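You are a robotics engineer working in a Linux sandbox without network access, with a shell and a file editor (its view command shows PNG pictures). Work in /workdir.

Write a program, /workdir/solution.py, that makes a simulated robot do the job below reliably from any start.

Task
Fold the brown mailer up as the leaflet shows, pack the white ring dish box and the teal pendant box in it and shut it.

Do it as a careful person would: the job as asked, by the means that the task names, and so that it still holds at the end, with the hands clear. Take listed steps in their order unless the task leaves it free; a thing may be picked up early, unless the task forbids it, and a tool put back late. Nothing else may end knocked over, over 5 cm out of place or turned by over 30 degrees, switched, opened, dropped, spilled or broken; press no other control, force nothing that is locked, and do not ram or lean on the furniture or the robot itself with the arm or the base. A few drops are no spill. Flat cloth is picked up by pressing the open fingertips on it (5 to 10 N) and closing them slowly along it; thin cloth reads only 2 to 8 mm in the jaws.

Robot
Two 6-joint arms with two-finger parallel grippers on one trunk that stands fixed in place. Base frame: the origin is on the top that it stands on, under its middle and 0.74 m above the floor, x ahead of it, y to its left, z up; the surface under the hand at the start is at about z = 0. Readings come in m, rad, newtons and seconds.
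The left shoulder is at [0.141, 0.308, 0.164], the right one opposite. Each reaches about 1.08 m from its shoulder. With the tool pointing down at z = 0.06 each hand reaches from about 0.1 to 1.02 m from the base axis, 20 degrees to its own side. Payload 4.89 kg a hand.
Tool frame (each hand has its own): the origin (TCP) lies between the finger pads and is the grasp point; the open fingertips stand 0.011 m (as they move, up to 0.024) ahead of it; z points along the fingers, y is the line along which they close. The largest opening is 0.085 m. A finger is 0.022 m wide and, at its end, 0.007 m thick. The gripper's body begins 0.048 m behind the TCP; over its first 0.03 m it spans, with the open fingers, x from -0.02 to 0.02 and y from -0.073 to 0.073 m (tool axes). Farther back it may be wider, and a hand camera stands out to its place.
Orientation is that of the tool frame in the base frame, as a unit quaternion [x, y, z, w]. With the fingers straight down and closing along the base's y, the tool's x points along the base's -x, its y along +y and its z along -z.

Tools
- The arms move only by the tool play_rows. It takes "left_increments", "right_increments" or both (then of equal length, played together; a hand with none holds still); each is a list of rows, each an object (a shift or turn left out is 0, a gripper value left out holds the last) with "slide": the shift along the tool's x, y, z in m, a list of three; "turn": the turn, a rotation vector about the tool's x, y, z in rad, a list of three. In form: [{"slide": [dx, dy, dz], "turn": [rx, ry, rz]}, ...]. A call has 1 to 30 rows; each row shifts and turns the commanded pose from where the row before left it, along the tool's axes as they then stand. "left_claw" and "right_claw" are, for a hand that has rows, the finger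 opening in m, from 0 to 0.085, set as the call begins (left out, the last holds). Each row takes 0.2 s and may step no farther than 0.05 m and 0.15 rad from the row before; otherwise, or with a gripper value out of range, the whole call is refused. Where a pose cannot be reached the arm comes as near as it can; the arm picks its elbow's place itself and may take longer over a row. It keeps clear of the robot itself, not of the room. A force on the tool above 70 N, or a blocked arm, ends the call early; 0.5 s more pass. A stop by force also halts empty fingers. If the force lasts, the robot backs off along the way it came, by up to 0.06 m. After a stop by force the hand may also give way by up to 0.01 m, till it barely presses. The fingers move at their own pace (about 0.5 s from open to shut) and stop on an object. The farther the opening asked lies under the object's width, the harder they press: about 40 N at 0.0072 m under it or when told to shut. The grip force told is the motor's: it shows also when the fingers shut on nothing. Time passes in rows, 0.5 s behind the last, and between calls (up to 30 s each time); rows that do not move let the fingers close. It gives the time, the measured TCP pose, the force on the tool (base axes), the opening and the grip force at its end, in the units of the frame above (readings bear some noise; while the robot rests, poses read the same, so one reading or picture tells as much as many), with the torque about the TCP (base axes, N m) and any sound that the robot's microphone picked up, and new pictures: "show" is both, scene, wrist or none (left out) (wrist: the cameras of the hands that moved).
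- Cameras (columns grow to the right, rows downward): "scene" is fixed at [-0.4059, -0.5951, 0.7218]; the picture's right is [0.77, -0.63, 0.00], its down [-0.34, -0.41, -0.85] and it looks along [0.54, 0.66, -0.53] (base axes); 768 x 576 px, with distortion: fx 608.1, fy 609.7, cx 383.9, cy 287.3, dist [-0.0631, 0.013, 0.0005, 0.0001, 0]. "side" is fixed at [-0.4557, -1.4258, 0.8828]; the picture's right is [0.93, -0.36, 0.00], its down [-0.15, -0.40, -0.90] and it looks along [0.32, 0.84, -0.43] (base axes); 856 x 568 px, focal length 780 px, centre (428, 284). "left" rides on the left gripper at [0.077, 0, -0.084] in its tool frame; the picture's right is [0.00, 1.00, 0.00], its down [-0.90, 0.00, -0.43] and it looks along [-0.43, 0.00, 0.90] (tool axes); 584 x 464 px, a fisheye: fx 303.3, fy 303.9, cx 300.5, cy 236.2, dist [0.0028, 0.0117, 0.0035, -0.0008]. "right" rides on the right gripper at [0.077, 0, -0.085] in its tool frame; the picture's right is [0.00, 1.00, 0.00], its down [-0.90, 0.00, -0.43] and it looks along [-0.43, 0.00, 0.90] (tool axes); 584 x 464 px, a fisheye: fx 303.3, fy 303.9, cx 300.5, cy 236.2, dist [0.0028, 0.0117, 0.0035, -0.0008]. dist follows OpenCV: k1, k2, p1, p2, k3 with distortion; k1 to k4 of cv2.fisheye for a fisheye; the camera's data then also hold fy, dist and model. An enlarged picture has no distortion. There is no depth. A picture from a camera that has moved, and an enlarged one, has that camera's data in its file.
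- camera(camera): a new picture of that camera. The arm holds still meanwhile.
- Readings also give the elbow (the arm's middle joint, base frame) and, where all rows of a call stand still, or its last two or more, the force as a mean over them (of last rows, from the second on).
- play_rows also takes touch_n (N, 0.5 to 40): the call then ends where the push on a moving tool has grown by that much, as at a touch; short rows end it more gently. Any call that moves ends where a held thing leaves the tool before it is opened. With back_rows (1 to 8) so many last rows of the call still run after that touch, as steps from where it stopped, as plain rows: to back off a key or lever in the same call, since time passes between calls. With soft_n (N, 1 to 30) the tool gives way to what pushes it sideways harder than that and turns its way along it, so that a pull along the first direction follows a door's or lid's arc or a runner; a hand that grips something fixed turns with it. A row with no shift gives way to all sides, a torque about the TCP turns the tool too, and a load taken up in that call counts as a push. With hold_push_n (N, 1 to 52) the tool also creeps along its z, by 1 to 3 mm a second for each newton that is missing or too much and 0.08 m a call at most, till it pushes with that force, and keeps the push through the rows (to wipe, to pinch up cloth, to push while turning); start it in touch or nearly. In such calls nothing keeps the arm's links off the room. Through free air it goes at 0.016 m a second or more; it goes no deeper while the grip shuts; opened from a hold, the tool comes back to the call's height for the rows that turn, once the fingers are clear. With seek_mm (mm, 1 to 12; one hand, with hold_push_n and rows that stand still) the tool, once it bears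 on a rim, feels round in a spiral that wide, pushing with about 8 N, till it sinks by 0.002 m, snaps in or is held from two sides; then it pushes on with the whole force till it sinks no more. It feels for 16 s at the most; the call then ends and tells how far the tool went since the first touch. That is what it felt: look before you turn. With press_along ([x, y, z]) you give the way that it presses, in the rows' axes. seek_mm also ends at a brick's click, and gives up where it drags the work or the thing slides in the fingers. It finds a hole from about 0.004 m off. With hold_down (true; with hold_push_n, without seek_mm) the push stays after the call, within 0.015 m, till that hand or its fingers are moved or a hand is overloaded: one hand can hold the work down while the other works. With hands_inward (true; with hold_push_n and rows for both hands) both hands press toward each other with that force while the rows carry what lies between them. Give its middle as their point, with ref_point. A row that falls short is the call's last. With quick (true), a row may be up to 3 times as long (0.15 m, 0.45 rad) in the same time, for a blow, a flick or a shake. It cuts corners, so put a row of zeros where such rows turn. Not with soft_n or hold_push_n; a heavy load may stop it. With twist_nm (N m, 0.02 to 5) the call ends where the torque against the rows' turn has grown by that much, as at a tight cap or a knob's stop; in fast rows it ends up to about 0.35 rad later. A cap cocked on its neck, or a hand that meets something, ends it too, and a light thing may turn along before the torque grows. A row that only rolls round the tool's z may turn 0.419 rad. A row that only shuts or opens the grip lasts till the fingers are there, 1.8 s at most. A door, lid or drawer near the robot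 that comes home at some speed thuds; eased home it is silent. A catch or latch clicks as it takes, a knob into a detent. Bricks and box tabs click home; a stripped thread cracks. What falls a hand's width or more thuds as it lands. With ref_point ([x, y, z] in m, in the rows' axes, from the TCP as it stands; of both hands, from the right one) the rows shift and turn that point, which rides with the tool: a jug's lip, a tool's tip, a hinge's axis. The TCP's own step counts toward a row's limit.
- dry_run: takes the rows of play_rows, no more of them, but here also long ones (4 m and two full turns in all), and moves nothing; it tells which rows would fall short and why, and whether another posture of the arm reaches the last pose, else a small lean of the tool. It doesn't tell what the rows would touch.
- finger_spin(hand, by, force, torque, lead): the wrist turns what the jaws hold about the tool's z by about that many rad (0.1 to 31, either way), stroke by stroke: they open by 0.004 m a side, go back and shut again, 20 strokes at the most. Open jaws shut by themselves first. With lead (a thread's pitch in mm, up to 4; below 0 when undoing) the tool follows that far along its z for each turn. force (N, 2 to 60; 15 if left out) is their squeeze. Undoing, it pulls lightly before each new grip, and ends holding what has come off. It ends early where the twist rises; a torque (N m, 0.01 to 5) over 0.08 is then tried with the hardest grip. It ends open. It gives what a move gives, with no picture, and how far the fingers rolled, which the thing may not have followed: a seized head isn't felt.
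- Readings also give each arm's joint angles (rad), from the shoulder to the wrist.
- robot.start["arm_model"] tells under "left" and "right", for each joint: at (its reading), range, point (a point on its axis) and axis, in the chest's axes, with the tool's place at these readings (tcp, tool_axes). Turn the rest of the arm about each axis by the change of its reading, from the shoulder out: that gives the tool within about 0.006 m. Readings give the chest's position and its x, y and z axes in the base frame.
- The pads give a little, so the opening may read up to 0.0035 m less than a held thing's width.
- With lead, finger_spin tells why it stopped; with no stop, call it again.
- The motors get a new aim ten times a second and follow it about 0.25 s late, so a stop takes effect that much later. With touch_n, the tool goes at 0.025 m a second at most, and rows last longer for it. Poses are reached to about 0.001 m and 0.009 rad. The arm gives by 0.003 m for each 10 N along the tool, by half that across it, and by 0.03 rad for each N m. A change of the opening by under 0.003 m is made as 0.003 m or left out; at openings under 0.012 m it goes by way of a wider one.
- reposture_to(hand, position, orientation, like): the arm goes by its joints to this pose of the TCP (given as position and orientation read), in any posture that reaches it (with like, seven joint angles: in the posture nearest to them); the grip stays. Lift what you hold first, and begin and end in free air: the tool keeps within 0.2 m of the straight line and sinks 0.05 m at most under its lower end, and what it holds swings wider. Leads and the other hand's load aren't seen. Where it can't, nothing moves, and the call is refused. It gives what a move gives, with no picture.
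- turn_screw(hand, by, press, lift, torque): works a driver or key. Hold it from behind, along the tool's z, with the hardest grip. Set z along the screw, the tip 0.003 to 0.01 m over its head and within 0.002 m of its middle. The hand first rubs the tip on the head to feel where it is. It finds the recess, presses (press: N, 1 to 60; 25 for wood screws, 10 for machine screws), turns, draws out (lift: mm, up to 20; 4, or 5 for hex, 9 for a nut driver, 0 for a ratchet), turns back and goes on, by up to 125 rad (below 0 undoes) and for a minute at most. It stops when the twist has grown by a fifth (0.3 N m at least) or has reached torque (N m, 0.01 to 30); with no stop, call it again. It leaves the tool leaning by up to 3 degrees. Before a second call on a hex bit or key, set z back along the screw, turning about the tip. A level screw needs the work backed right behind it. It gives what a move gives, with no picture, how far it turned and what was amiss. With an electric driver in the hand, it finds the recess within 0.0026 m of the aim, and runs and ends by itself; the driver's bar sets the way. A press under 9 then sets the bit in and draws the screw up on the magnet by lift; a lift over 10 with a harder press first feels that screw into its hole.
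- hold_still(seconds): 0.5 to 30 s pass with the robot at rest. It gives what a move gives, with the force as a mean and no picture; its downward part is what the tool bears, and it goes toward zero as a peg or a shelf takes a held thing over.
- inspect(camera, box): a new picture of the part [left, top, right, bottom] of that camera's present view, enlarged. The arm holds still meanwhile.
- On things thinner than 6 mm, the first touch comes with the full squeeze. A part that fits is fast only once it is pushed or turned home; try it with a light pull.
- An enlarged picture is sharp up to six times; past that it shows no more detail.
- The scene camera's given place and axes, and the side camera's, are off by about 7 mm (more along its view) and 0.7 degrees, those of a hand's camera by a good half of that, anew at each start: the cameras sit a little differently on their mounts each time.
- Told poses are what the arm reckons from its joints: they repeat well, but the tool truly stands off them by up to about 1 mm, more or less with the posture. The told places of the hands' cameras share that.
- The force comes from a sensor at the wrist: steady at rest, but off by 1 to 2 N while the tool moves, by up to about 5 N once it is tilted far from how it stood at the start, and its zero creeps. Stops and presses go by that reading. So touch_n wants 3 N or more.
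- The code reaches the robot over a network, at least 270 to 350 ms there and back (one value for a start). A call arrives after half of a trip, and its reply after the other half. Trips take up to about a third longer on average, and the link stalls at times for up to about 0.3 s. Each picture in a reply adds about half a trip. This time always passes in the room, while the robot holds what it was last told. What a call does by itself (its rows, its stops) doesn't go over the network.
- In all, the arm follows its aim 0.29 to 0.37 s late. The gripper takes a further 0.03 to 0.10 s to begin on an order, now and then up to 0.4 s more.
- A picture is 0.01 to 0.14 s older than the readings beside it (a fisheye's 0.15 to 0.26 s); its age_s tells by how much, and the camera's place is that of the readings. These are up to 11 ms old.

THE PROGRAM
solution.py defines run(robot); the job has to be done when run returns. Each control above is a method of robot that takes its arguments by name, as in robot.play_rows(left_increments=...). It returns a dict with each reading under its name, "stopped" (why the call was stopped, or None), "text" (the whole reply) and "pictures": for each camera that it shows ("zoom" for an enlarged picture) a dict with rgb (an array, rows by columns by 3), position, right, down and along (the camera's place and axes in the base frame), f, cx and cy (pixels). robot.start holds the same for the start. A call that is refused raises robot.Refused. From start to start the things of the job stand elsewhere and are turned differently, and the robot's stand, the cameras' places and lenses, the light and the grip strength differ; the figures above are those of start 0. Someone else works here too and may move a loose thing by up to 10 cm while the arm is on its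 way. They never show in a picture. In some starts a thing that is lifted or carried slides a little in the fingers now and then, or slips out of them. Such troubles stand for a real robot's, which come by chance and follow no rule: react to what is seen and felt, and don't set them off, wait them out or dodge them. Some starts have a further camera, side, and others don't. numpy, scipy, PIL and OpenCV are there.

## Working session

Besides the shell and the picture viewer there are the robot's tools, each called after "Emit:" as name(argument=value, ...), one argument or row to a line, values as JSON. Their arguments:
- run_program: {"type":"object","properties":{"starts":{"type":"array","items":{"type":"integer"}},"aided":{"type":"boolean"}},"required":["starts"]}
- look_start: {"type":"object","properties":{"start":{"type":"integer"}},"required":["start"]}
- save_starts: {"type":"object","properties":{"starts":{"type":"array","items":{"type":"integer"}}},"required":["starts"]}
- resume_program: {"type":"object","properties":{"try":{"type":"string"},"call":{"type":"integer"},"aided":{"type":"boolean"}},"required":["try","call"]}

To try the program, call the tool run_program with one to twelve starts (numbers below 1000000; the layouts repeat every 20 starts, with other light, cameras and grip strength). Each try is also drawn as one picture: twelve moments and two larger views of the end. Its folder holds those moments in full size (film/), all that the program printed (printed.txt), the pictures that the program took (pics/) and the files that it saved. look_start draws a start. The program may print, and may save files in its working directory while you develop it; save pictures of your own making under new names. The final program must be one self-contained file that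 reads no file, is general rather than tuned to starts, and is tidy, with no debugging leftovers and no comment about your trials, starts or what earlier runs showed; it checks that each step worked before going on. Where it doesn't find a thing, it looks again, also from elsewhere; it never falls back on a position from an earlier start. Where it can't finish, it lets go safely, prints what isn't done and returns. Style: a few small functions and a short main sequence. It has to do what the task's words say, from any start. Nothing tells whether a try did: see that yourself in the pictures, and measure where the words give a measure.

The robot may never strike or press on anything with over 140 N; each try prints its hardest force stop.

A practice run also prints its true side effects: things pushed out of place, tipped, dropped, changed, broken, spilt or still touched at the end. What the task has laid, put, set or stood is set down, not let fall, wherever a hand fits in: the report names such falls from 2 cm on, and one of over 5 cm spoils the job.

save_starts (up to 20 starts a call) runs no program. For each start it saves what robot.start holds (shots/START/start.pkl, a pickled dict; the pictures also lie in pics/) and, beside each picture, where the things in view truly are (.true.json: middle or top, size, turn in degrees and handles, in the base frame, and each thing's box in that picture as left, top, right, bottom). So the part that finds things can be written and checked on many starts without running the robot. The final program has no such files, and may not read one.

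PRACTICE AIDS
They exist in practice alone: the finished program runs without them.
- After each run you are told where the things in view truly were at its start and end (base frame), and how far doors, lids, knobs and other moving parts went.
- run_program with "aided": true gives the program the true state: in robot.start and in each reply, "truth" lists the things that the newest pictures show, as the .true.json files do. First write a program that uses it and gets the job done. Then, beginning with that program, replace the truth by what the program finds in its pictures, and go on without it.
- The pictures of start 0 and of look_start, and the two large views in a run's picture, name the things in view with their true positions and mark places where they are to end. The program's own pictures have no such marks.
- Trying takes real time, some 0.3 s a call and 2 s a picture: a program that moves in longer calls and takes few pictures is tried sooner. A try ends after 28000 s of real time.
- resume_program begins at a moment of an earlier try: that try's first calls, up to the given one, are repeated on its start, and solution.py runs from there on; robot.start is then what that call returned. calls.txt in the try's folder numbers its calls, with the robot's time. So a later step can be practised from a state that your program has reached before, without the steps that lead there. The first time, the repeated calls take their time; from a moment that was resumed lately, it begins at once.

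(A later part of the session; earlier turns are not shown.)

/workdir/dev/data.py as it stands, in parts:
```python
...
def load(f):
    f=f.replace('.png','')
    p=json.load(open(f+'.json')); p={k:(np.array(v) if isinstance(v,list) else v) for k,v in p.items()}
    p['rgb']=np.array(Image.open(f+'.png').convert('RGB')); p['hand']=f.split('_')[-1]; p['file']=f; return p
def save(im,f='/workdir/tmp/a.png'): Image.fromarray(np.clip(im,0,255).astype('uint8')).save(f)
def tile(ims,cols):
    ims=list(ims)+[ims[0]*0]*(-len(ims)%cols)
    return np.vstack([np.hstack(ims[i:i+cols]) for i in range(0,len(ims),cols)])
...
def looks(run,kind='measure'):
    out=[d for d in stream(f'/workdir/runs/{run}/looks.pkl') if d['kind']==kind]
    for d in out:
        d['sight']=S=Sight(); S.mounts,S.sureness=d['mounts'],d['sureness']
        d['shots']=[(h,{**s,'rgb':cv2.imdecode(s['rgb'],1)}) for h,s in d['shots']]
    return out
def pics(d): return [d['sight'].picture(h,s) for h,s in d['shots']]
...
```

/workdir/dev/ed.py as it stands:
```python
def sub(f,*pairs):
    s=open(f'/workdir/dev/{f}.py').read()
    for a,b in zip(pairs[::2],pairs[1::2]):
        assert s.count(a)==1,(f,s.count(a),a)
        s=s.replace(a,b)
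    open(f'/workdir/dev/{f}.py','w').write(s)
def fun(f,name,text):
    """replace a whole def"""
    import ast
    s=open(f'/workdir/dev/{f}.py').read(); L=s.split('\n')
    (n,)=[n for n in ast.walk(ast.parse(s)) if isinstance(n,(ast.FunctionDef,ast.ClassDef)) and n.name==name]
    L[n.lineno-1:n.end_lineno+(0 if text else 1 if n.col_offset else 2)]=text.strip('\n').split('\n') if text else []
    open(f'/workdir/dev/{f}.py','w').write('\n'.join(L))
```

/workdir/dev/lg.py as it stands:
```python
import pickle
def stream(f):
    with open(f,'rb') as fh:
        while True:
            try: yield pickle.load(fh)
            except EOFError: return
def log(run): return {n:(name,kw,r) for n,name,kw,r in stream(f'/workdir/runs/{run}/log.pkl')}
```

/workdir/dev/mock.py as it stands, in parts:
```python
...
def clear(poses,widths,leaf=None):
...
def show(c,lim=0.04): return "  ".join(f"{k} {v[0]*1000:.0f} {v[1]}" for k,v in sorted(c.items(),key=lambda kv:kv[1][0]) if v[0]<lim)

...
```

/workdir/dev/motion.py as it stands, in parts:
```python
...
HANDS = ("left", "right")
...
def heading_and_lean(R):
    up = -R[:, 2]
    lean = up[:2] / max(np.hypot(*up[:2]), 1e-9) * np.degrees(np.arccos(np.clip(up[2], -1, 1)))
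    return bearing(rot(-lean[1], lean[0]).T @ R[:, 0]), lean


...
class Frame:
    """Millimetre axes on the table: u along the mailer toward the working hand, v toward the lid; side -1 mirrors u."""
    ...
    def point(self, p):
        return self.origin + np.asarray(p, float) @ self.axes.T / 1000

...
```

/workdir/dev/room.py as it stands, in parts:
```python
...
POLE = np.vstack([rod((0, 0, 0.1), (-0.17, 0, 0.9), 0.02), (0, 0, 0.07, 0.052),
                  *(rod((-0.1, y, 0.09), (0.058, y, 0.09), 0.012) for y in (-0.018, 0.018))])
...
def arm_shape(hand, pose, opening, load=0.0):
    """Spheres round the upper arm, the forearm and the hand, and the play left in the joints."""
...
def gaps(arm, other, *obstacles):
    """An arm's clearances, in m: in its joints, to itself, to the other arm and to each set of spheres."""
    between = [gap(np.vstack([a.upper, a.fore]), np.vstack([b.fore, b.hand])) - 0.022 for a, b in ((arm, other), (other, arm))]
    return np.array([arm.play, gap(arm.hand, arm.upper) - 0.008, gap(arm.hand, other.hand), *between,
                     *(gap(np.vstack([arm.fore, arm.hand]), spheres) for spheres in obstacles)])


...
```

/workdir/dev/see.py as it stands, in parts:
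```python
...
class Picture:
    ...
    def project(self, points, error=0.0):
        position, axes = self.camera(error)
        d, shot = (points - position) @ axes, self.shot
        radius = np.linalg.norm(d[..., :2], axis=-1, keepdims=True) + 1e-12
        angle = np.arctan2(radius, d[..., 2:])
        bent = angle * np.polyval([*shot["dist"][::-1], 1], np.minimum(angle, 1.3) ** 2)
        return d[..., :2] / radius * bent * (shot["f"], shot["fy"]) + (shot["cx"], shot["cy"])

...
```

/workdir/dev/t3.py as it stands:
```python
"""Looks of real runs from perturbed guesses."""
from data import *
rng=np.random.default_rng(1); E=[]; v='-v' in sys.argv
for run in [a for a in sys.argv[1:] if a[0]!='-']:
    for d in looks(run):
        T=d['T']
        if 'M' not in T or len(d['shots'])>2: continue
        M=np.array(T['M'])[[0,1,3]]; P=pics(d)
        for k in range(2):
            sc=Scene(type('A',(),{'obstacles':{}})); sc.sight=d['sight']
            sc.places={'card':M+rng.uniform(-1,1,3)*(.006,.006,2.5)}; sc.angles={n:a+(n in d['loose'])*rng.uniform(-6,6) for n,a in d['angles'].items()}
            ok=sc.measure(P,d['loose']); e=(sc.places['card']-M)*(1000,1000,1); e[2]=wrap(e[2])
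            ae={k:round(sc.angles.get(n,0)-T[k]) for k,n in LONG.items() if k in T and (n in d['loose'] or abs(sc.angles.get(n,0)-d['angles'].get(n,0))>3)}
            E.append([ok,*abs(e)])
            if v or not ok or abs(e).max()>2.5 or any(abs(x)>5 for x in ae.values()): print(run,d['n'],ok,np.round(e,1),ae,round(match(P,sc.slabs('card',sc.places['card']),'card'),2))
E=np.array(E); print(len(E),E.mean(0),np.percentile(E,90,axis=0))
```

Emit:
run_program(
  starts=[20,25,27,30,34,35,38,39],
  aided=true,
)

```text
start 20: the program ran to its end; ended at 131 s after 53 calls; force stops 1, the hardest at 90 N; side effects: none; picture: runs/044_start20/film.png
truly, at the start (base frame, m): brown mailer middle [0.001, 0.211, 0.002], turned -82.0 degrees; white ring dish box middle [0.228, -0.122, 0.01], turned 6.0 degrees; brown mailer inside top [0.005, 0.211, 0.003], turned -82.0 degrees; teal pendant box middle [0.301, -0.309, 0.009], turned -127.0 degrees; mailer leaflet middle [0.381, 0.18, 0.133], turned -90.0 degrees; brown mailer tuck flap middle [0.242, 0.245, 0.002], turned to -0.0 degrees (shut 90.0, open 0.0); brown mailer left lid wing middle [0.151, 0.333, 0.002], turned to 0.0 degrees (shut 90.0, open 0.0); brown mailer lid middle [0.165, 0.234, 0.002], turned to -0.0 degrees (shut 90.0, open 0.0)
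truly, at the end (base frame, m): brown mailer middle [-0.154, 0.2, 0.002], turned -108.0 degrees; white ring dish box middle [0.437, -0.28, 0.01], turned 108.0 degrees; brown mailer inside top [-0.15, 0.199, 0.003], turned -108.0 degrees; teal pendant box middle [0.353, -0.365, 0.009], turned -90.0 degrees; mailer leaflet middle [0.252, -0.057, 0.133], turned -82.0 degrees; brown mailer tuck flap middle [0.078, 0.127, 0.002], turned to -0.0 degrees (shut 90.0, open 0.0); brown mailer left lid wing middle [0.034, 0.245, 0.002], turned to 0.0 degrees (shut 90.0, open 0.0); brown mailer lid middle [0.004, 0.15, 0.002], turned to 0.0 degrees (shut 90.0, open 0.0); brown mailer right lid wing middle [-0.026, 0.055, 0.002], turned to 0.0 degrees (shut 90.0, open 0.0); brown mailer left back ear middle [-0.043, 0.279, 0.002], turned to 0.1 degrees (shut 90.0, open 0.0); brown mailer back wall middle [-0.074, 0.175, 0.002], turned to -0.1 degrees (shut 90.0, open 0.0)
truly, parts that move: brown mailer tuck flap turns from 90 (shut) to 0 (open) degrees: -0 at the start, -0 to -0 on the way, -0 at the end; brown mailer left lid wing turns from 90 (shut) to 0 (open) degrees: 0 at the start, 0 to 0 on the way, 0 at the end; brown mailer lid turns from 90 (shut) to 0 (open) degrees: -0 at the start, -0 to -0 on the way, 0 at the end; brown mailer right lid wing turns from 90 (shut) to 0 (open) degrees: 0 at the start, 0 to 0 on the way, 0 at the end; brown mailer right back ear turns from 90 (shut) to 0 (open) degrees: 0 at the start, 0 to 0.1 on the way, 0.1 at the end; brown mailer back wall turns from 90 (shut) to 0 (open) degrees: -0 at the start, -0.1 to -0 on the way, -0.1 at the end; brown mailer right outer wall turns from 90 (shut) to 0 (open) degrees: -0 at the start,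 -0 to -0 on the way, -0 at the end; brown mailer right wall top turns from 90 (shut) to 0 (open) degrees: 0 at the start, 0 to 0 on the way, 0 at the end
Stopped: Failed('stopped in row 19 (left hand): the force on the tool passed its limit at. Not done: bring_; fold_w; fold_s; fold_w; pack_b; shut_m.

start 25: the program ran to its end; ended at 681 s after 265 calls; force stops 0; side effects: none; picture: runs/044_start25/film.png
truly, at the start (base frame, m): brown mailer middle [0.113, 0.191, 0.002], turned -111.0 degrees; white ring dish box middle [0.218, -0.168, 0.01], turned -153.0 degrees; brown mailer inside top [0.117, 0.19, 0.003], turned -111.0 degrees; teal pendant box middle [0.179, -0.281, 0.009], turned -60.0 degrees; mailer leaflet middle [0.508, 0.22, 0.133], turned -99.0 degrees; brown mailer left lid wing middle [0.304, 0.225, 0.002], turned to 0.0 degrees (shut 90.0, open 0.0); brown mailer tuck flap middle [0.341, 0.104, 0.002], turned to -0.0 degrees (shut 90.0, open 0.0)
truly, at the end (base frame, m): brown mailer middle [0.223, -0.003, 0.002], turned -87.0 degrees; white ring dish box middle [0.221, -0.005, 0.013], turned 93.0 degrees; brown mailer inside top [0.227, -0.003, 0.003], turned -87.0 degrees; teal pendant box middle [0.224, -0.004, 0.032], turned 93.0 degrees; brown mailer left wall top middle [0.219, 0.082, 0.063], turned to 92.2 degrees (shut 90.0, open 0.0); brown mailer lid middle [0.224, -0.003, 0.061], turned to 91.5 degrees (shut 90.0, open 0.0); brown mailer right wall top middle [0.228, -0.088, 0.063], turned to 92.4 degrees (shut 90.0, open 0.0); brown mailer left lid wing middle [0.221, 0.069, 0.039], turned to 100.8 degrees (shut 90.0, open 0.0); brown mailer left outer wall middle [0.219, 0.085, 0.033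], turned to 89.6 degrees (shut 90.0, open 0.0); brown mailer left inner wall middle [0.219, 0.078, 0.033], turned to 87.2 degrees (shut 90.0, open 0.0); brown mailer left front ear middle [0.189, 0.08, 0.031], turned to 89.5 degrees (shut 90.0, open 0.0); brown mailer left back ear middle [0.248, 0.083, 0.031], turned to 89.5 degrees (shut 90.0, open 0.0); brown mailer right back ear middle [0.257, -0.087, 0.031], turned to 89.5 degrees (shut 90.0, open 0.0); brown mailer right lid wing middle [0.229, -0.076, 0.039], turned to 101.1 degrees (shut 90.0, open 0.0); brown mailer right outer wall middle [0.228, -0.092, 0.033], turned to 89.6 degrees (shut 90.0, open 0.0); brown mailer right inner wall middle [0.228, -0.085, 0.033], turned to 87.0 degrees (shut 90.0, open 0.0)
truly, parts that move: brown mailer left lid wing turns from 90 (shut) to 0 (open) degrees: 0 at the start, 0 to 172 on the way, 100.8 at the end; brown mailer tuck flap turns from 90 (shut) to 0 (open) degrees: -0 at the start, -12.3 to 107.2 on the way, 88.1 at the end; brown mailer lid turns from 90 (shut) to 0 (open) degrees: -0 at the start, -8.9 to 91.5 on the way, 91.5 at the end; brown mailer back wall turns from 90 (shut) to 0 (open) degrees: -0 at the start, -0 to 143.9 on the way, 91 at the end; brown mailer right lid wing turns from 90 (shut) to 0 (open) degrees: 0 at the start, 0 to 172 on the way, 101.1 at the end; brown mailer left back ear turns from 90 (shut) to 0 (open) degrees: 0 at the start, -17.3 to 155.6 on the way, 89.5 at the end; brown mailer right back ear turns from 90 (shut) to 0 (open) degrees: 0 at the start, -17.3 to 158.8 on the way, 89.5 at the end; brown mailer left outer wall turns from 90 (shut) to 0 (open) degrees: -0 at the start, -14 to 90.4 on the way, 89.6 at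 the end

start 27: the program ran to its end; ended at 480 s after 178 calls; force stops 0; side effects: none; picture: runs/044_start27/film.png
truly, at the start (base frame, m): brown mailer middle [0.147, -0.157, 0.002], turned 90.0 degrees; white ring dish box middle [0.065, 0.104, 0.012], turned -21.0 degrees; brown mailer inside top [0.143, -0.157, 0.003], turned 90.0 degrees; teal pendant box middle [0.217, 0.274, 0.009], turned 43.0 degrees
truly, at the end (base frame, m): brown mailer middle [0.205, -0.116, 0.002], turned -90.0 degrees; white ring dish box middle [-0.043, 0.151, 0.01], turned 90.0 degrees; brown mailer inside top [0.209, -0.116, 0.003], turned -90.0 degrees; teal pendant box middle [-0.152, 0.233, 0.009], turned 0.0 degrees; brown mailer tuck flap middle [0.26, -0.116, 0.192], turned to 12.1 degrees (shut 90.0, open 0.0); brown mailer right lid wing middle [0.261, -0.216, 0.115], turned to 1.2 degrees (shut 90.0, open 0.0); brown mailer lid middle [0.262, -0.116, 0.114], turned to -0.7 degrees (shut 90.0, open 0.0); brown mailer right wall top middle [0.205, -0.201, 0.063], turned to 93.2 degrees (shut 90.0, open 0.0); brown mailer left lid wing middle [0.262, -0.016, 0.114], turned to 0.2 degrees (shut 90.0, open 0.0); brown mailer right outer wall middle [0.205, -0.204, 0.033], turned to 89.5 degrees (shut 90.0, open 0.0); brown mailer right inner wall middle [0.205, -0.197, 0.033], turned to 86.1 degrees (shut 90.0, open 0.0); brown mailer right front ear middle [0.175, -0.201, 0.032], turned to 89.4 degrees (shut 90.0, open 0.0); brown mailer right back ear middle [0.236, -0.201, 0.032], turned to 89.4 degrees (shut 90.0, open 0.0); brown mailer left front ear middle [0.152, -0.008, 0.031], turned to -0.7 degrees (shut 90.0, open 0.0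); brown mailer front wall middle [0.152, -0.116, 0.032], turned to 88.2 degrees (shut 90.0, open 0.0); brown mailer back wall middle [0.259, -0.116, 0.033], turned to 88.2 degrees (shut 90.0, open 0.0)
truly, parts that move: brown mailer right inner wall turns from 90 (shut) to 0 (open) degrees: 0 at the start, 0 to 109.9 on the way, 86.1 at the end; brown mailer right front ear turns from 90 (shut) to 0 (open) degrees: -0 at the start, -11.7 to 156.9 on the way, 89.4 at the end; brown mailer right wall top turns from 90 (shut) to 0 (open) degrees: -0 at the start, -0.1 to 94.4 on the way, 93.2 at the end; brown mailer right outer wall turns from 90 (shut) to 0 (open) degrees: -0 at the start, -14 to 90.5 on the way, 89.5 at the end; brown mailer right back ear turns from 90 (shut) to 0 (open) degrees: 0 at the start, -18.1 to 152.1 on the way, 89.4 at the end; brown mailer right lid wing turns from 90 (shut) to 0 (open) degrees: 0 at the start, 0 to 1.3 on the way, 1.2 at the end; brown mailer front wall turns from 90 (shut) to 0 (open) degrees: -0 at the start, -0 to 140.1 on the way, 88.2 at the end; brown mailer left front ear turns from 90 (shut) to 0 (open) degrees: -0 at the start, -7.8 to -0 on the way, -0.7 at the end
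Stopped: Failed("left hand out of reach, approached as far as the arm can: row 8 (row 8: . Not done: fold_s; fold_w; pack_b; shut_m.

start 30: the program ran to its end; ended at 678 s after 260 calls; force stops 0; side effects: none; picture: runs/044_start30/film.png
truly, at the start (base frame, m): brown mailer middle [0.255, -0.167, 0.002], turned 125.0 degrees; white ring dish box middle [0.219, 0.303, 0.01], turned -162.0 degrees; brown mailer inside top [0.252, -0.169, 0.003], turned 125.0 degrees; teal pendant box middle [0.053, 0.253, 0.009], turned -48.0 degrees; brown mailer left front ear middle [0.384, -0.209, 0.002], turned to -0.0 degrees (shut 90.0, open 0.0); brown mailer front wall middle [0.324, -0.12, 0.002], turned to 0.0 degrees (shut 90.0, open 0.0); brown mailer left wall top middle [0.342, -0.293, 0.002], turned to 0.0 degrees (shut 90.0, open 0.0); brown mailer left outer wall middle [0.323, -0.265, 0.002], turned to -0.0 degrees (shut 90.0, open 0.0); brown mailer left inner wall middle [0.361, -0.321, 0.002], turned to 0.0 degrees (shut 90.0, open 0.0); brown mailer right front ear middle [0.262, -0.031, 0.002], turned to -0.0 degrees (shut 90.0, open 0.0); brown mailer left back ear middle [0.249, -0.302, 0.002], turned to 0.0 degrees (shut 90.0, open 0.0); brown mailer back wall middle [0.186, -0.214, 0.002], turned to -0.0 degrees (shut 90.0, open 0.0)
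truly, at the end (base frame, m): brown mailer middle [0.223, 0.004, 0.002], turned -92.0 degrees; white ring dish box middle [0.22, 0.004, 0.013], turned -92.0 degrees; brown mailer inside top [0.227, 0.003, 0.003], turned -92.0 degrees; teal pendant box middle [0.222, 0.006, 0.032], turned 88.0 degrees; brown mailer right wall top middle [0.22, -0.082, 0.063], turned to 91.3 degrees (shut 90.0, open 0.0); brown mailer lid middle [0.224, 0.004, 0.061], turned to 91.5 degrees (shut 90.0, open 0.0); brown mailer left wall top middle [0.227, 0.089, 0.064], turned to 90.3 degrees (shut 90.0, open 0.0); brown mailer right lid wing middle [0.222, -0.069, 0.039], turned to 100.8 degrees (shut 90.0, open 0.0); brown mailer right outer wall middle [0.22, -0.085, 0.033], turned to 89.6 degrees (shut 90.0, open 0.0); brown mailer right inner wall middle [0.22, -0.078, 0.033], turned to 88.1 degrees (shut 90.0, open 0.0); brown mailer right front ear middle [0.19, -0.08, 0.031], turned to 89.6 degrees (shut 90.0, open 0.0); brown mailer right back ear middle [0.249, -0.083, 0.031], turned to 89.5 degrees (shut 90.0, open 0.0); brown mailer left back ear middle [0.256, 0.088, 0.031], turned to 89.5 degrees (shut 90.0, open 0.0); brown mailer left lid wing middle [0.228, 0.076, 0.039], turned to 100.7 degrees (shut 90.0, open 0.0); brown mailer left outer wall middle [0.227, 0.092, 0.033], turned to 89.6 degrees (shut 90.0, open 0.0); brown mailer left inner wall middle [0.227, 0.085, 0.033], turned to 89.0 degrees (shut 90.0, open 0.0)
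truly, parts that move: brown mailer left front ear turns from 90 (shut) to 0 (open) degrees: -0 at the start, -7.5 to 155.1 on the way, 89.5 at the end; brown mailer front wall turns from 90 (shut) to 0 (open) degrees: 0 at the start, -0.1 to 140 on the way, 89.3 at the end; brown mailer left wall top turns from 90 (shut) to 0 (open) degrees: 0 at the start, 0 to 99.2 on the way, 90.3 at the end; brown mailer left outer wall turns from 90 (shut) to 0 (open) degrees: -0 at the start, -0.1 to 90.4 on the way, 89.6 at the end; brown mailer left inner wall turns from 90 (shut) to 0 (open) degrees: 0 at the start, 0 to 110.3 on the way, 89 at the end; brown mailer right front ear turns from 90 (shut) to 0 (open) degrees: -0 at the start, -11.3 to 159 on the way, 89.6 at the end; brown mailer left back ear turns from 90 (shut) to 0 (open) degrees: 0 at the start, -16.7 to 158.2 on the way, 89.5 at the end; brown mailer back wall turns from 90 (shut) to 0 (open) degrees: -0 at the start, -0 to 143.6 on the way, 91.1 at the end

start 34: the program ran to its end; ended at 75 s after 29 calls; force stops 0; side effects: none; picture: runs/044_start34/film.png
truly, at the start (base frame, m): brown mailer middle [0.047, 0.175, 0.002], turned -95.0 degrees; white ring dish box middle [0.083, -0.263, 0.01], turned -2.0 degrees; brown mailer inside top [0.051, 0.174, 0.003], turned -95.0 degrees; teal pendant box middle [0.161, -0.094, 0.009], turned -26.0 degrees; mailer leaflet middle [0.416, 0.256, 0.133], turned -75.0 degrees; brown mailer tuck flap middle [0.29, 0.153, 0.002], turned to -0.0 degrees (shut 90.0, open 0.0); brown mailer right lid wing middle [0.203, 0.061, 0.002], turned to 0.0 degrees (shut 90.0, open 0.0); brown mailer lid middle [0.212, 0.16, 0.002],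 turned to -0.0 degrees (shut 90.0, open 0.0); brown mailer left lid wing middle [0.221, 0.259, 0.002], turned to 0.0 degrees (shut 90.0, open 0.0); brown mailer right back ear middle [0.12, 0.06, 0.002], turned to 0.0 degrees (shut 90.0, open 0.0)
truly, at the end (base frame, m): brown mailer middle [0.047, 0.175, 0.002], turned -95.0 degrees; white ring dish box middle [0.083, -0.263, 0.01], turned -2.0 degrees; brown mailer inside top [0.051, 0.174, 0.003], turned -95.0 degrees; teal pendant box middle [0.161, -0.094, 0.009], turned -26.0 degrees; brown mailer right inner wall middle [0.031, -0.012, 0.002], turned to 0.0 degrees (shut 90.0, open 0.0); brown mailer right wall top middle [0.034, 0.022, 0.002], turned to 0.0 degrees (shut 90.0, open 0.0); brown mailer right outer wall middle [0.037, 0.056, 0.002], turned to -0.0 degrees (shut 90.0, open 0.0); brown mailer right back ear middle [0.12, 0.06, 0.002], turned to 0.0 degrees (shut 90.0, open 0.0); brown mailer right lid wing middle [0.203, 0.061, 0.002], turned to 0.0 degrees (shut 90.0, open 0.0); brown mailer right front ear middle [-0.044, 0.075, 0.002], turned to -0.0 degrees (shut 90.0, open 0.0); brown mailer back wall middle [0.131, 0.167, 0.002], turned to -0.0 degrees (shut 90.0, open 0.0)
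truly, parts that move: brown mailer tuck flap turns from 90 (shut) to 0 (open) degrees: -0 at the start, -0 to -0 on the way, -0 at the end; brown mailer right lid wing turns from 90 (shut) to 0 (open) degrees: 0 at the start, 0 to 0 on the way, 0 at the end; brown mailer lid turns from 90 (shut) to 0 (open) degrees: -0 at the start, -0 to -0 on the way, -0 at the end; brown mailer left lid wing turns from 90 (shut) to 0 (open) degrees: 0 at the start, 0 to 0 on the way, 0 at the end; brown mailer right back ear turns from 90 (shut) to 0 (open) degrees: 0 at the start, 0 to 0 on the way, 0 at the end; brown mailer back wall turns from 90 (shut) to 0 (open) degrees: -0 at the start, -0 to -0 on the way, -0 at the end; brown mailer left back ear turns from 90 (shut) to 0 (open) degrees: 0 at the start, 0 to 0 on the way, 0 at the end; brown mailer right outer wall turns from 90 (shut) to 0 (open) degrees: -0 at the start, -0 to -0 on the way, -0 at the end
Stopped: Failed('left hand out of reach, approached as far as the arm can: row 6 (row 6: . Not done: clear_; bring_; fold_w; fold_s; fold_w; pack_b; shut_m.

start 35: the program ran to its end; ended at 710 s after 248 calls; force stops 0; side effects: none; picture: runs/044_start35/film.png
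truly, at the start (base frame, m): brown mailer middle [0.099, -0.203, 0.002], turned -121.0 degrees; white ring dish box middle [0.153, -0.697, 0.01], turned -24.0 degrees; brown mailer inside top [0.102, -0.205, 0.003], turned -121.0 degrees; teal pendant box middle [0.295, -0.612, 0.009], turned -174.0 degrees; mailer leaflet middle [0.454, -0.239, 0.133], turned -86.0 degrees; brown mailer left lid wing middle [0.292, -0.201, 0.002], turned to 0.0 degrees (shut 90.0, open 0.0); brown mailer left inner wall middle [0.194, -0.042, 0.002], turned to 0.0 degrees (shut 90.0, open 0.0); brown mailer left back ear middle [0.224, -0.152, 0.002], turned to 0.0 degrees (shut 90.0, open 0.0); brown mailer left wall top middle [0.177, -0.071, 0.002], turned to 0.0 degrees (shut 90.0, open 0.0); brown mailer left outer wall middle [0.159, -0.1, 0.002], turned to -0.0 degrees (shut 90.0, open 0.0)
truly, at the end (base frame, m): brown mailer middle [0.244, 0.145, 0.002], turned -54.0 degrees; white ring dish box middle [0.153, -0.697, 0.01], turned -24.0 degrees; brown mailer inside top [0.247, 0.148, 0.003], turned -54.0 degrees; teal pendant box middle [0.295, -0.612, 0.009], turned -174.0 degrees; brown mailer tuck flap middle [0.318, 0.199, 0.188], turned to 14.4 degrees (shut 90.0, open 0.0); brown mailer right lid wing middle [0.367, 0.111, 0.111], turned to 0.5 degrees (shut 90.0, open 0.0); brown mailer left lid wing middle [0.25, 0.273, 0.111], turned to 1.0 degrees (shut 90.0, open 0.0); brown mailer lid middle [0.309, 0.192, 0.111], turned to 0.5 degrees (shut 90.0, open 0.0); brown mailer left front ear middle [0.134, 0.2, 0.031], turned to -0.7 degrees (shut 90.0, open 0.0); brown mailer front wall middle [0.198, 0.112, 0.032], turned to 82.2 degrees (shut 90.0,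 open 0.0); brown mailer right back ear middle [0.324, 0.098, 0.036], turned to 90.3 degrees (shut 90.0, open 0.0); brown mailer back wall middle [0.292, 0.181, 0.032], turned to 75.8 degrees (shut 90.0, open 0.0); brown mailer left back ear middle [0.23, 0.269, 0.03], turned to -4.8 degrees (shut 90.0, open 0.0); brown mailer right inner wall middle [0.353, -0.007, 0.002], turned to 0.4 degrees (shut 90.0, open 0.0); brown mailer left outer wall middle [0.174, 0.242, 0.002], turned to 0.1 degrees (shut 90.0, open 0.0); brown mailer right wall top middle [0.334, 0.02, 0.002], turned to 0.2 degrees (shut 90.0, open 0.0)
truly, parts that move: brown mailer left lid wing turns from 90 (shut) to 0 (open) degrees: 0 at the start, 0 to 1.4 on the way, 1 at the end; brown mailer left inner wall turns from 90 (shut) to 0 (open) degrees: 0 at the start, -0.1 to 0 on the way, -0.1 at the end; brown mailer left back ear turns from 90 (shut) to 0 (open) degrees: 0 at the start, -16.3 to 1.5 on the way, -4.8 at the end; brown mailer left wall top turns from 90 (shut) to 0 (open) degrees: 0 at the start, -0.1 to 0.1 on the way, 0 at the end; brown mailer left outer wall turns from 90 (shut) to 0 (open) degrees: -0 at the start, -0 to 1 on the way, 0.1 at the end; brown mailer left front ear turns from 90 (shut) to 0 (open) degrees: -0 at the start, -11.5 to -0 on the way, -0.7 at the end; brown mailer lid turns from 90 (shut) to 0 (open) degrees: -0 at the start, -0.1 to 7.4 on the way, 0.5 at the end; brown mailer back wall turns from 90 (shut) to 0 (open) degrees: -0 at the start, -0 to 143.5 on the way, 75.8 at the end
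Stopped: Failed('an ear does not stay in'). Not done: fold_s; fold_w; pack_b; shut_m.

start 38: the program ran to its end; ended at 858 s after 349 calls; force stops 1, the hardest at 70 N; side effects: none; picture: runs/044_start38/film.png
truly, at the start (base frame, m): brown mailer middle [0.039, 0.185, 0.002], turned -73.0 degrees; white ring dish box middle [0.287, -0.287, 0.01], turned -153.0 degrees; brown mailer inside top [0.043, 0.186, 0.003], turned -73.0 degrees; teal pendant box middle [0.277, -0.028, 0.009], turned -46.0 degrees; mailer leaflet middle [0.502, 0.249, 0.133], turned -77.0 degrees; brown mailer tuck flap middle [0.273, 0.256, 0.002], turned to -0.0 degrees (shut 90.0, open 0.0); brown mailer right lid wing middle [0.227, 0.138, 0.002], turned to 0.0 degrees (shut 90.0, open 0.0); brown mailer left lid wing middle [0.169, 0.329, 0.002], turned to 0.0 degrees (shut 90.0, open 0.0); brown mailer right back ear middle [0.149, 0.106, 0.002], turned to 0.0 degrees (shut 90.0, open 0.0); brown mailer lid middle [0.198, 0.233, 0.002], turned to -0.0 degrees (shut 90.0, open 0.0)
truly, at the end (base frame, m): brown mailer middle [0.23, -0.007, 0.002], turned -83.0 degrees; white ring dish box middle [0.227, -0.005, 0.013], turned 96.0 degrees; brown mailer inside top [0.234, -0.007, 0.003], turned -83.0 degrees; teal pendant box middle [0.225, -0.006, 0.032], turned 4.0 degrees; brown mailer left wall top middle [0.219, 0.077, 0.064], turned to 89.7 degrees (shut 90.0, open 0.0); brown mailer right wall top middle [0.24, -0.092, 0.063], turned to 91.7 degrees (shut 90.0, open 0.0); brown mailer left lid wing middle [0.222, 0.065, 0.039], turned to 100.4 degrees (shut 90.0, open 0.0); brown mailer lid middle [0.23, -0.007, 0.061], turned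 to 91.5 degrees (shut 90.0, open 0.0); brown mailer left outer wall middle [0.219, 0.08, 0.033], turned to 89.6 degrees (shut 90.0, open 0.0); brown mailer left inner wall middle [0.22, 0.073, 0.033], turned to 89.6 degrees (shut 90.0, open 0.0); brown mailer left front ear middle [0.19, 0.073, 0.031], turned to 89.5 degrees (shut 90.0, open 0.0); brown mailer right back ear middle [0.269, -0.088, 0.031], turned to 89.5 degrees (shut 90.0, open 0.0); brown mailer right lid wing middle [0.24, -0.079, 0.039], turned to 101.0 degrees (shut 90.0, open 0.0); brown mailer right outer wall middle [0.24, -0.095, 0.033], turned to 89.6 degrees (shut 90.0, open 0.0); brown mailer right inner wall middle [0.239, -0.088, 0.033], turned to 87.6 degrees (shut 90.0, open 0.0); brown mailer back wall middle [0.281, -0.001, 0.033], turned to 91.1 degrees (shut 90.0, open 0.0)
truly, parts that move: brown mailer tuck flap turns from 90 (shut) to 0 (open) degrees: -0 at the start, -12.1 to 106.1 on the way, 88.1 at the end; brown mailer right lid wing turns from 90 (shut) to 0 (open) degrees: 0 at the start, 0 to 172 on the way, 101 at the end; brown mailer left lid wing turns from 90 (shut) to 0 (open) degrees: 0 at the start, 0 to 172 on the way, 100.4 at the end; brown mailer right back ear turns from 90 (shut) to 0 (open) degrees: 0 at the start, -19.8 to 159.6 on the way, 89.5 at the end; brown mailer lid turns from 90 (shut) to 0 (open) degrees: -0 at the start, -7.9 to 91.5 on the way, 91.5 at the end; brown mailer back wall turns from 90 (shut) to 0 (open) degrees: -0 at the start, -0.1 to 144.8 on the way, 91.1 at the end; brown mailer right outer wall turns from 90 (shut) to 0 (open) degrees: -0 at the start, -0 to 90.4 on the way, 89.6 at the end; brown mailer right wall top turns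 from 90 (shut) to 0 (open) degrees: 0 at the start, 0 to 99.3 on the way, 91.7 at the end

start 39: the program ran to its end; ended at 668 s after 263 calls; force stops 0; side effects: none; picture: runs/044_start39/film.png
truly, at the start (base frame, m): brown mailer middle [0.109, 0.189, 0.002], turned -107.0 degrees; white ring dish box middle [0.34, -0.127, 0.01], turned -95.0 degrees; brown mailer inside top [0.113, 0.188, 0.003], turned -107.0 degrees; teal pendant box middle [0.284, -0.259, 0.009], turned 1.0 degrees; mailer leaflet middle [0.52, 0.223, 0.133], turned -77.0 degrees; brown mailer left lid wing middle [0.296, 0.236, 0.002], turned to 0.0 degrees (shut 90.0, open 0.0); brown mailer left back ear middle [0.219, 0.269, 0.002], turned to 0.0 degrees (shut 90.0, open 0.0); brown mailer tuck flap middle [0.342, 0.118, 0.002], turned to -0.0 degrees (shut 90.0, open 0.0); brown mailer left inner wall middle [0.164, 0.369, 0.002], turned to 0.0 degrees (shut 90.0, open 0.0); brown mailer lid middle [0.267, 0.141, 0.002], turned to -0.0 degrees (shut 90.0, open 0.0); brown mailer left wall top middle [0.154, 0.336, 0.002], turned to 0.0 degrees (shut 90.0, open 0.0); brown mailer left outer wall middle [0.144, 0.303, 0.002], turned to -0.0 degrees (shut 90.0, open 0.0); brown mailer back wall middle [0.189, 0.165, 0.002], turned to -0.0 degrees (shut 90.0, open 0.0); brown mailer right lid wing middle [0.239, 0.046, 0.002], turned to 0.0 degrees (shut 90.0, open 0.0)
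truly, at the end (base frame, m): brown mailer middle [0.227, -0.007, 0.002], turned -84.0 degrees; white ring dish box middle [0.223, -0.004, 0.013], turned -85.0 degrees; brown mailer inside top [0.231, -0.007, 0.003], turned -84.0 degrees; teal pendant box middle [0.223, -0.006, 0.032], turned 4.0 degrees; brown mailer left wall top middle [0.218, 0.078, 0.064], turned to 88.4 degrees (shut 90.0, open 0.0); brown mailer right wall top middle [0.236, -0.092, 0.063], turned to 92.4 degrees (shut 90.0, open 0.0); brown mailer left lid wing middle [0.221, 0.065, 0.039], turned to 100.5 degrees (shut 90.0, open 0.0); brown mailer lid middle [0.228, -0.007, 0.061], turned to 91.5 degrees (shut 90.0, open 0.0); brown mailer left outer wall middle [0.218, 0.081, 0.033], turned to 89.6 degrees (shut 90.0, open 0.0); brown mailer left inner wall middle [0.218, 0.074, 0.033], turned to 91.0 degrees (shut 90.0, open 0.0); brown mailer left back ear middle [0.247, 0.081, 0.031], turned to 89.5 degrees (shut 90.0, open 0.0); brown mailer right back ear middle [0.265, -0.089, 0.031], turned to 89.5 degrees (shut 90.0, open 0.0); brown mailer right lid wing middle [0.236, -0.079, 0.039], turned to 101.1 degrees (shut 90.0, open 0.0); brown mailer right outer wall middle [0.237, -0.095, 0.033], turned to 89.6 degrees (shut 90.0, open 0.0); brown mailer right inner wall middle [0.236, -0.088, 0.033], turned to 86.9 degrees (shut 90.0, open 0.0); brown mailer back wall middle [0.279, -0.002, 0.033], turned to 91.1 degrees (shut 90.0, open 0.0)
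truly, parts that move: brown mailer left lid wing turns from 90 (shut) to 0 (open) degrees: 0 at the start, 0 to 172 on the way, 100.5 at the end; brown mailer left back ear turns from 90 (shut) to 0 (open) degrees: 0 at the start, -17.2 to 152.1 on the way, 89.5 at the end; brown mailer tuck flap turns from 90 (shut) to 0 (open) degrees: -0 at the start, -11.9 to 107.4 on the way, 88.1 at the end; brown mailer left inner wall turns from 90 (shut) to 0 (open) degrees: 0 at the start, 0 to 109.2 on the way, 91 at the end; brown mailer lid turns from 90 (shut) to 0 (open) degrees: -0 at the start, -8.7 to 91.5 on the way, 91.5 at the end; brown mailer left wall top turns from 90 (shut) to 0 (open) degrees: 0 at the start, -0.4 to 97 on the way, 88.4 at the end; brown mailer left outer wall turns from 90 (shut) to 0 (open) degrees: -0 at the start, -13.9 to 90.4 on the way, 89.6 at the end; brown mailer back wall turns from 90 (shut) to 0 (open) degrees: -0 at the start, -0 to 143.8 on the way, 91.1 at the end
```

```bash
cd /workdir; tail -n 12 runs/044_start20/notes.txt | cut -c1-330; echo; tail -n 8 runs/044_start27/notes.txt | cut -c1-500; echo; tail -n 8 runs/044_start34/notes.txt | cut -c1-500; echo; grep -B1 OVERRIDDEN runs/044_start{25,27,30,38,39}/notes.txt | grep LOOK | cut -c5-200
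```

```text
#44 park_box:786 t=106.3 l[-1,0,0]w85.3 R[0,1,0]w52.1 teal=(0.353,-0.365,0.009,-90.0,0)
#45 park_box:787 t=107.8 l[-1,-1,0]w85.3 R[0,1,0]w72.1 
#46 park_box:788 t=109.2 l[-1,0,0]w85.3 R[0,1,-1]w72.1 
#47 park_box:790 t=110.7 l[-1,-1,0]w85.3 R[-1,1,-1]w84.8 
   FIND park_box:791 teal True [ 0.352 -0.365 -0.165] (0.353, -0.365, 0.009, -90.0, 0)
#49 clear_boxes:799 t=114.4 L[-1,0,0]w85.3 r[0,1,-1]w84.8 
#50 clear_boxes:799 t=118.7 l[0,-1,0]w85.3 R[0,1,0]w84.8 
== STAGE bring_blank 50
#51 pinch_flap:874 t=126.5 L[-5,-1,9]w54.3 r[0,0,0]w84.8 M=(-0.154,0.2,0.002,-108.0,0) white=(0.437,-0.28,0.01,108.0,0) stopped:stopped in row 19 (left hand): the force on the tool passed its limit at 90 N (the readings are from after the
FAILED Failed('stopped in row 19 (left hand): the force on the tool passed its limit at 90 N (the readings are from after the stop); the commanded pose is now the measured one') ['bring_blank:959', 'drag_blank:902', 'pinch_flap:874', 'travel:134', 'move:118', 'go:113']
#52 let_go:1255 t=129.3 L[-1,-1,0]w84.8 r[1,1,0]w84.8 
#53 let_go:1255 t=131.0 l[0,0,0]w84.8 R[1,0,0]w84.8 

#172 fold_ear:1040 t=466.0 l[-1,0,1]w0.0 r[0,-1,18]w9.6 M=(0.206,-0.115,0.002,-90.0,1)
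#173 fold_ear:1041 t=468.7 L[0,-1,0]w0.0 r[2,2,12]w9.6 M=(0.206,-0.115,0.002,-90.0,0) lbe=88.7
#174 fold_ear:1042 t=470.4 L[0,0,0]w0.0 r[2,2,12]w9.6 
   LOOK fold_ear:1042 True [-2.7  1.6 -0.1] B:87/88 lbe:90/89
#176 fold_ear:1038 t=473.8 L[0,0,1]w0.0 r[2,2,10]w9.6  left hand out of reach, approached as far as the arm can:row 8 (row 8: the arm would meet the robot's body; short by 0.008 m and 0.0 rad)
FAILED Failed("left hand out of reach, approached as far as the arm can: row 8 (row 8: the arm would meet the robot's body; short by 0.008 m and 0.0 rad)") ['fold_sides:1137', 'fold_side:1107', 'fold_ear:1038', 'travel:134', 'move:118', 'go:113']
#177 let_go:1255 t=476.5 L[0,0,1]w30.0 r[0,2,14]w9.6 
#178 let_go:1255 t=479.4 l[0,0,0]w30.0 R[-1,0,-1]w39.2 M=(0.205,-0.116,0.002,-90.0,0)

   FIND search:626 teal True [ 0.162 -0.094 63.816] (0.161, -0.094, 0.009, -26.0, 0)
== STAGE clear_boxes 24
#25 pick_up:741 t=62.3 l[1,0,0]w85.3 R[0,0,0]w85.3 
#26 pick_up:742 t=69.4 L[1,-1,0]w85.3 r[0,0,0]w85.3 
#27 pick_up:742 t=71.5 L[2,0,0]w85.3 r[0,0,0]w85.3  left hand out of reach, approached as far as the arm can:row 6 (row 6: the arm would meet the other arm; short by 0.006 m and 0.0 rad)
FAILED Failed('left hand out of reach, approached as far as the arm can: row 6 (row 6: the arm would meet the other arm; short by 0.006 m and 0.0 rad)') ['clear_boxes:798', 'park_box:777', 'pick_up:742', 'travel:134', 'move:118', 'go:113']
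#28 let_go:1255 t=73.1 L[1,-1,0]w85.3 r[0,0,0]w85.3  left hand out of reach, approached as far as the arm can:row 3 (row 3: the arm would meet the other arm; short by 0.04 m and 0.0 rad)
#29 let_go:1255 t=74.7 l[1,-1,0]w85.3 R[0,0,0]w85.3 

/044_start25/notes.txt-   LOOK fold_front_wall:1015 True [ 1.  -1.3 -0.3] F:85/85 rbe:0/-6 lfe:0/-17 lbe:0/-7
/044_start25/notes.txt-   LOOK tuck_lid:1238 True [1.7 0.4 0. ] B:91/91 L:82/92 T:87/88
/044_start27/notes.txt-   LOOK pinch_flap:875 False [-2.  -1.1  0.1]
/044_start30/notes.txt-   LOOK tuck_lid:1238 True [ 0.1  1.2 -0.2] B:92/91 L:81/92 T:89/88
```

View /workdir/runs/044_start20/film.png

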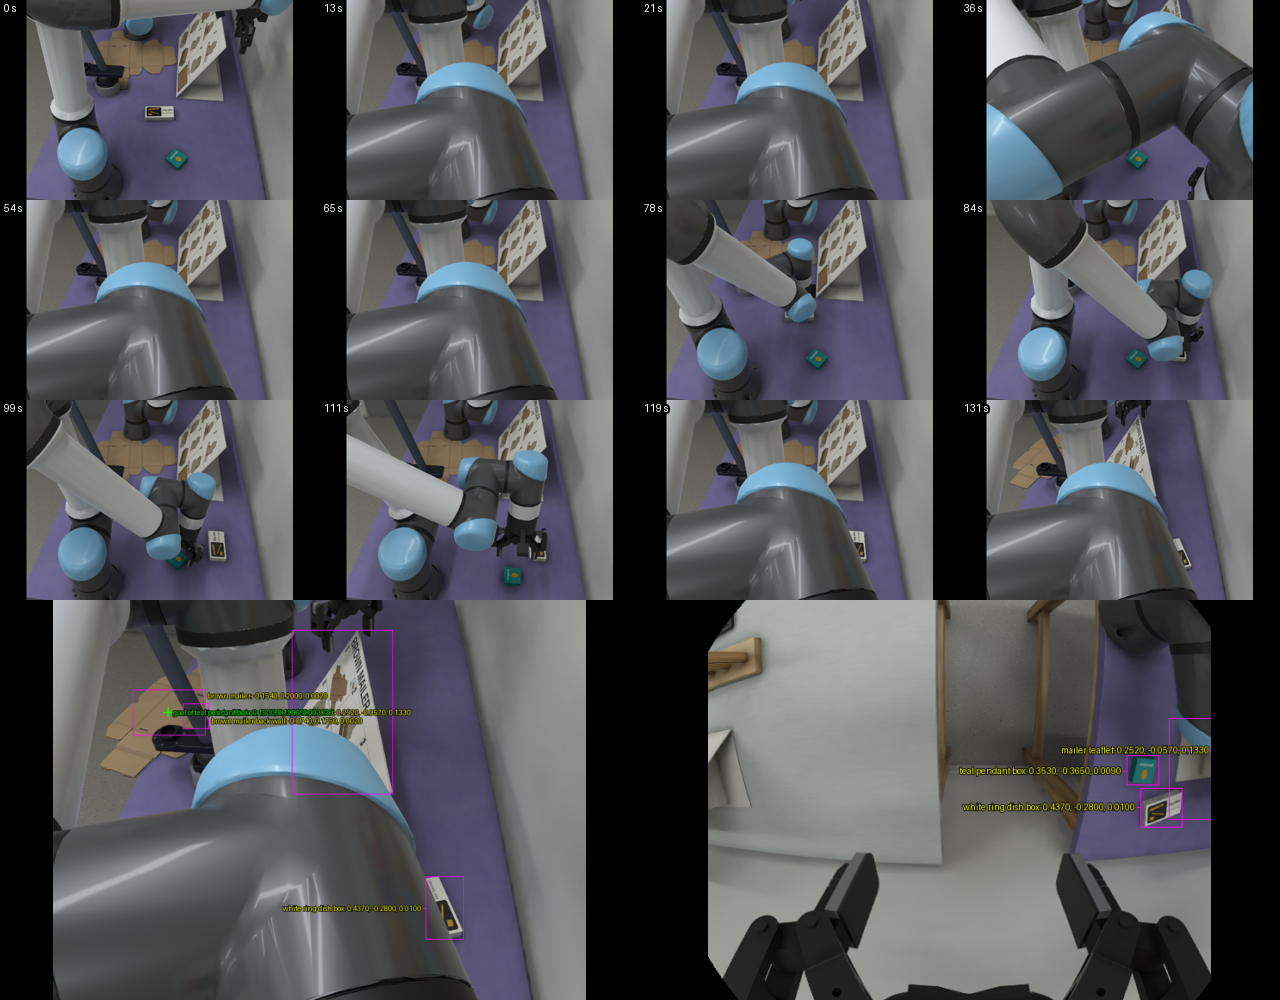

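```bash
cd /workdir/dev && cat >> data.py <<'EOF'
def rows_of(run,n):
    L=log(run); r=[L[k][2] for k in range(n-1,0,-1) if k in L and 'left_position' in L[k][2]][0]
    P={h:(np.array(r[h+'_position']),Rot.from_quat(r[h+'_orientation']).as_matrix()) for h in HANDS}; W={h:L[n][1].get(h+'_claw',r[h+'_grip_width']) for h in HANDS}
    out=[dict(P)]; hs=[h for h in HANDS if h+'_increments' in L[n][1]]
    for i in range(len(L[n][1][hs[0]+'_increments'])):
        for h in hs:
            p,R=P[h]; row=L[n][1][h+'_increments'][i]; P[h]=p+R@row['slide'],R@Rot.from_rotvec(row['turn']).as_matrix()
        out.append(dict(P))
    r=L[n][2]
    return out,W,{h:(np.array(r[h+'_position']),Rot.from_quat(r[h+'_orientation']).as_matrix()) for h in HANDS}
def stage(run,name): return pickle.load(open(f'/workdir/runs/{run}/stage_{name}.pkl','rb'))
EOF
cat > q1.py <<'EOF'
from data import *
for s in (20,25,27,30,34,35,38,39):
    st=stage(f'044_start{s}','clear_boxes'); print(s,st['scene']['leaflet'],LAYS[s%20]['leaf'],st['obstacles']['fixed'][-1,0]%100)
for s,n in ((20,51),(27,176),(34,27)):
    R,W,end=rows_of(f'044_start{s}',n); F=stage(f'044_start{s}','clear_boxes')['obstacles']['fixed']
    for P in R[::3 if s==20 else 2]+[end]:
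        hd,ln=heading_and_lean(P['left'][1]); print(P['left'][0],round(hd),np.round(ln),np.round(1000*gaps(arm_shape('left',P['left'],W['left']),arm_shape('right',P['right'],W['right']),POLE,F[len(POLE):])),show(clear(P,W),.03))
    print()
EOF
OMP_NUM_THREADS=1 python3 q1.py
```

```text
20 [  0.38   0.18 268.  ] (0.381, 0.18, -90.0) 0.5720000000000027
25 [  0.508   0.22  260.   ] (0.508, 0.22, -99.0) 0.6680000000000064
27 [ -0.244  -0.064 100.   ] (-0.244, -0.068, 100) 99.588
30 [-0.2  -0.18 88.  ] (-0.208, -0.312, 88) 99.632
34 [  0.416   0.256 284.   ] (0.416, 0.256, -75.0) 0.6200000000000045
35 [  0.452  -0.24  272.   ] (0.454, -0.239, -86.0) 0.6200000000000045
38 [  0.504   0.248 284.   ] (0.502, 0.249, -77.0) 0.6680000000000064
39 [  0.52    0.224 284.   ] (0.52, 0.223, -77.0) 0.6680000000000064
[0.301 0.72  0.36 ] -180 [-0. -0.] [ 194.  288. 1000.  359.  359.  238.  213.] 
[0.379 0.617 0.33 ] 171 [-1. -0.] [ 182.  269. 1000.  329.  329.  204.  136.] 
[0.422 0.497 0.3  ] 161 [-1. -0.] [ 173.  252. 1000.  343.  343.  159.   95.] 
[0.416 0.373 0.27 ] 152 [-2. -0.] [160. 234. 961. 390. 390. 159.  24.] 
[0.375 0.258 0.24 ] 142 [-3. -0.] [154. 208. 850. 411. 411. 211.  32.] 
[0.295 0.17  0.21 ] 133 [-4. -0.] [145. 177. 766. 327. 319. 249.  74.] 
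[0.195 0.111 0.18 ] 123 [-4. -1.] [142. 156. 713. 265. 254. 135. 136.] 
[0.083 0.095 0.149] 114 [-5. -1.] [138. 136. 722. 274. 261.  53. 208.] 
[-0.026  0.113  0.119] 104 [-6. -1.] [129. 126. 781. 334. 322.  32. 287.] 
[-0.091  0.146  0.067] 98 [-6. -1.] [ 97. 117. 847. 404. 391.  85. 330.] 
[0.258 0.137 0.227] 129 [-5.  0.] [143. 184. 732. 286. 279. 217. 112.] 

[0.264 0.057 0.238] 180 [-0. 10.] [190. 252. 167. 237. 147. 196. 228.] 
[0.203 0.052 0.192] 171 [-0. 18.] [138. 187. 163. 235. 147. 141. 197.] 
[0.145 0.057 0.147] 162 [ 0. 25.] [ 72. 122. 181. 261. 182.  80. 176.] 
[0.129 0.06  0.096] 160 [ 0. 27.] [ 19. 100. 182. 272. 211.  52. 211.] l elbow 23   l self 28 w2/upper
[0.125 0.051 0.034] 160 [ 0. 27.] [ -6. 107. 171. 264. 227.  23. 225.] l elbow -2   l self 6 w2/shoulder  l pole 29 coupler/plate
[0.126 0.052 0.041] 159 [ 0. 27.] [ -4. 113. 171. 264. 228.  26. 229.] l elbow -0   l self 8 w2/upper

[ 0.252 -0.123  0.179] 10 [-9.  7.] [118. 346. 484. 103.  77. 159. 217.] 
[ 0.206 -0.177  0.151] 6 [-11.   5.] [125. 350. 448.  81.  18. 124. 261.] 
[ 0.142 -0.22   0.124] 2 [-13.   3.] [133. 353. 438.  95.   4.  97. 316.] 
[ 0.079 -0.264  0.097] -3 [-15.   1.] [139. 358. 421. 118.  -7.  96. 372.] arms 16 coupler/shoulder
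[ 0.083 -0.261  0.099] -2 [-15.   1.] [139. 358. 423. 116.  -7.  99. 368.] arms 18 coupler/shoulder
```

```bash
cd /workdir/dev && cat > q1.py <<'EOF'
from data import *
print([t for t in json.load(open(glob.glob('/workdir/shots/0/pics/*scene.true.json')[0])) if 'leaf' in t['name']] if isinstance(json.load(open(glob.glob('/workdir/shots/0/pics/*scene.true.json')[0])),list) else 0)
d=looks('044_start20','find')[0]; P=pics(d); fr=Frame(.381,.18,-90)
ims=[]
for p in P:
    im=p.shot['rgb'].copy()
    for top,col in (((95,260),(255,0,0)),((37,266),(0,255,0)),((0,266),(0,0,255)),((95,0),(255,255,0))):
        c=np.array([(-210,-95,0),(210,-95,0),(210,*top),(-210,*top)],float)
        pts=np.vstack([np.linspace(a,b,40) for a,b in zip(c,np.roll(c,1,0))])
        for q in p.project(fr.point(pts)): cv2.circle(im,tuple(np.int32(np.round(q))),1,col,-1)
    ims.append(im)
print(len(ims))
save(tile([ims[i] for i in (3,4,8,9)],2))
EOF
OMP_NUM_THREADS=1 python3 q1.py
```

```text
0
10
```

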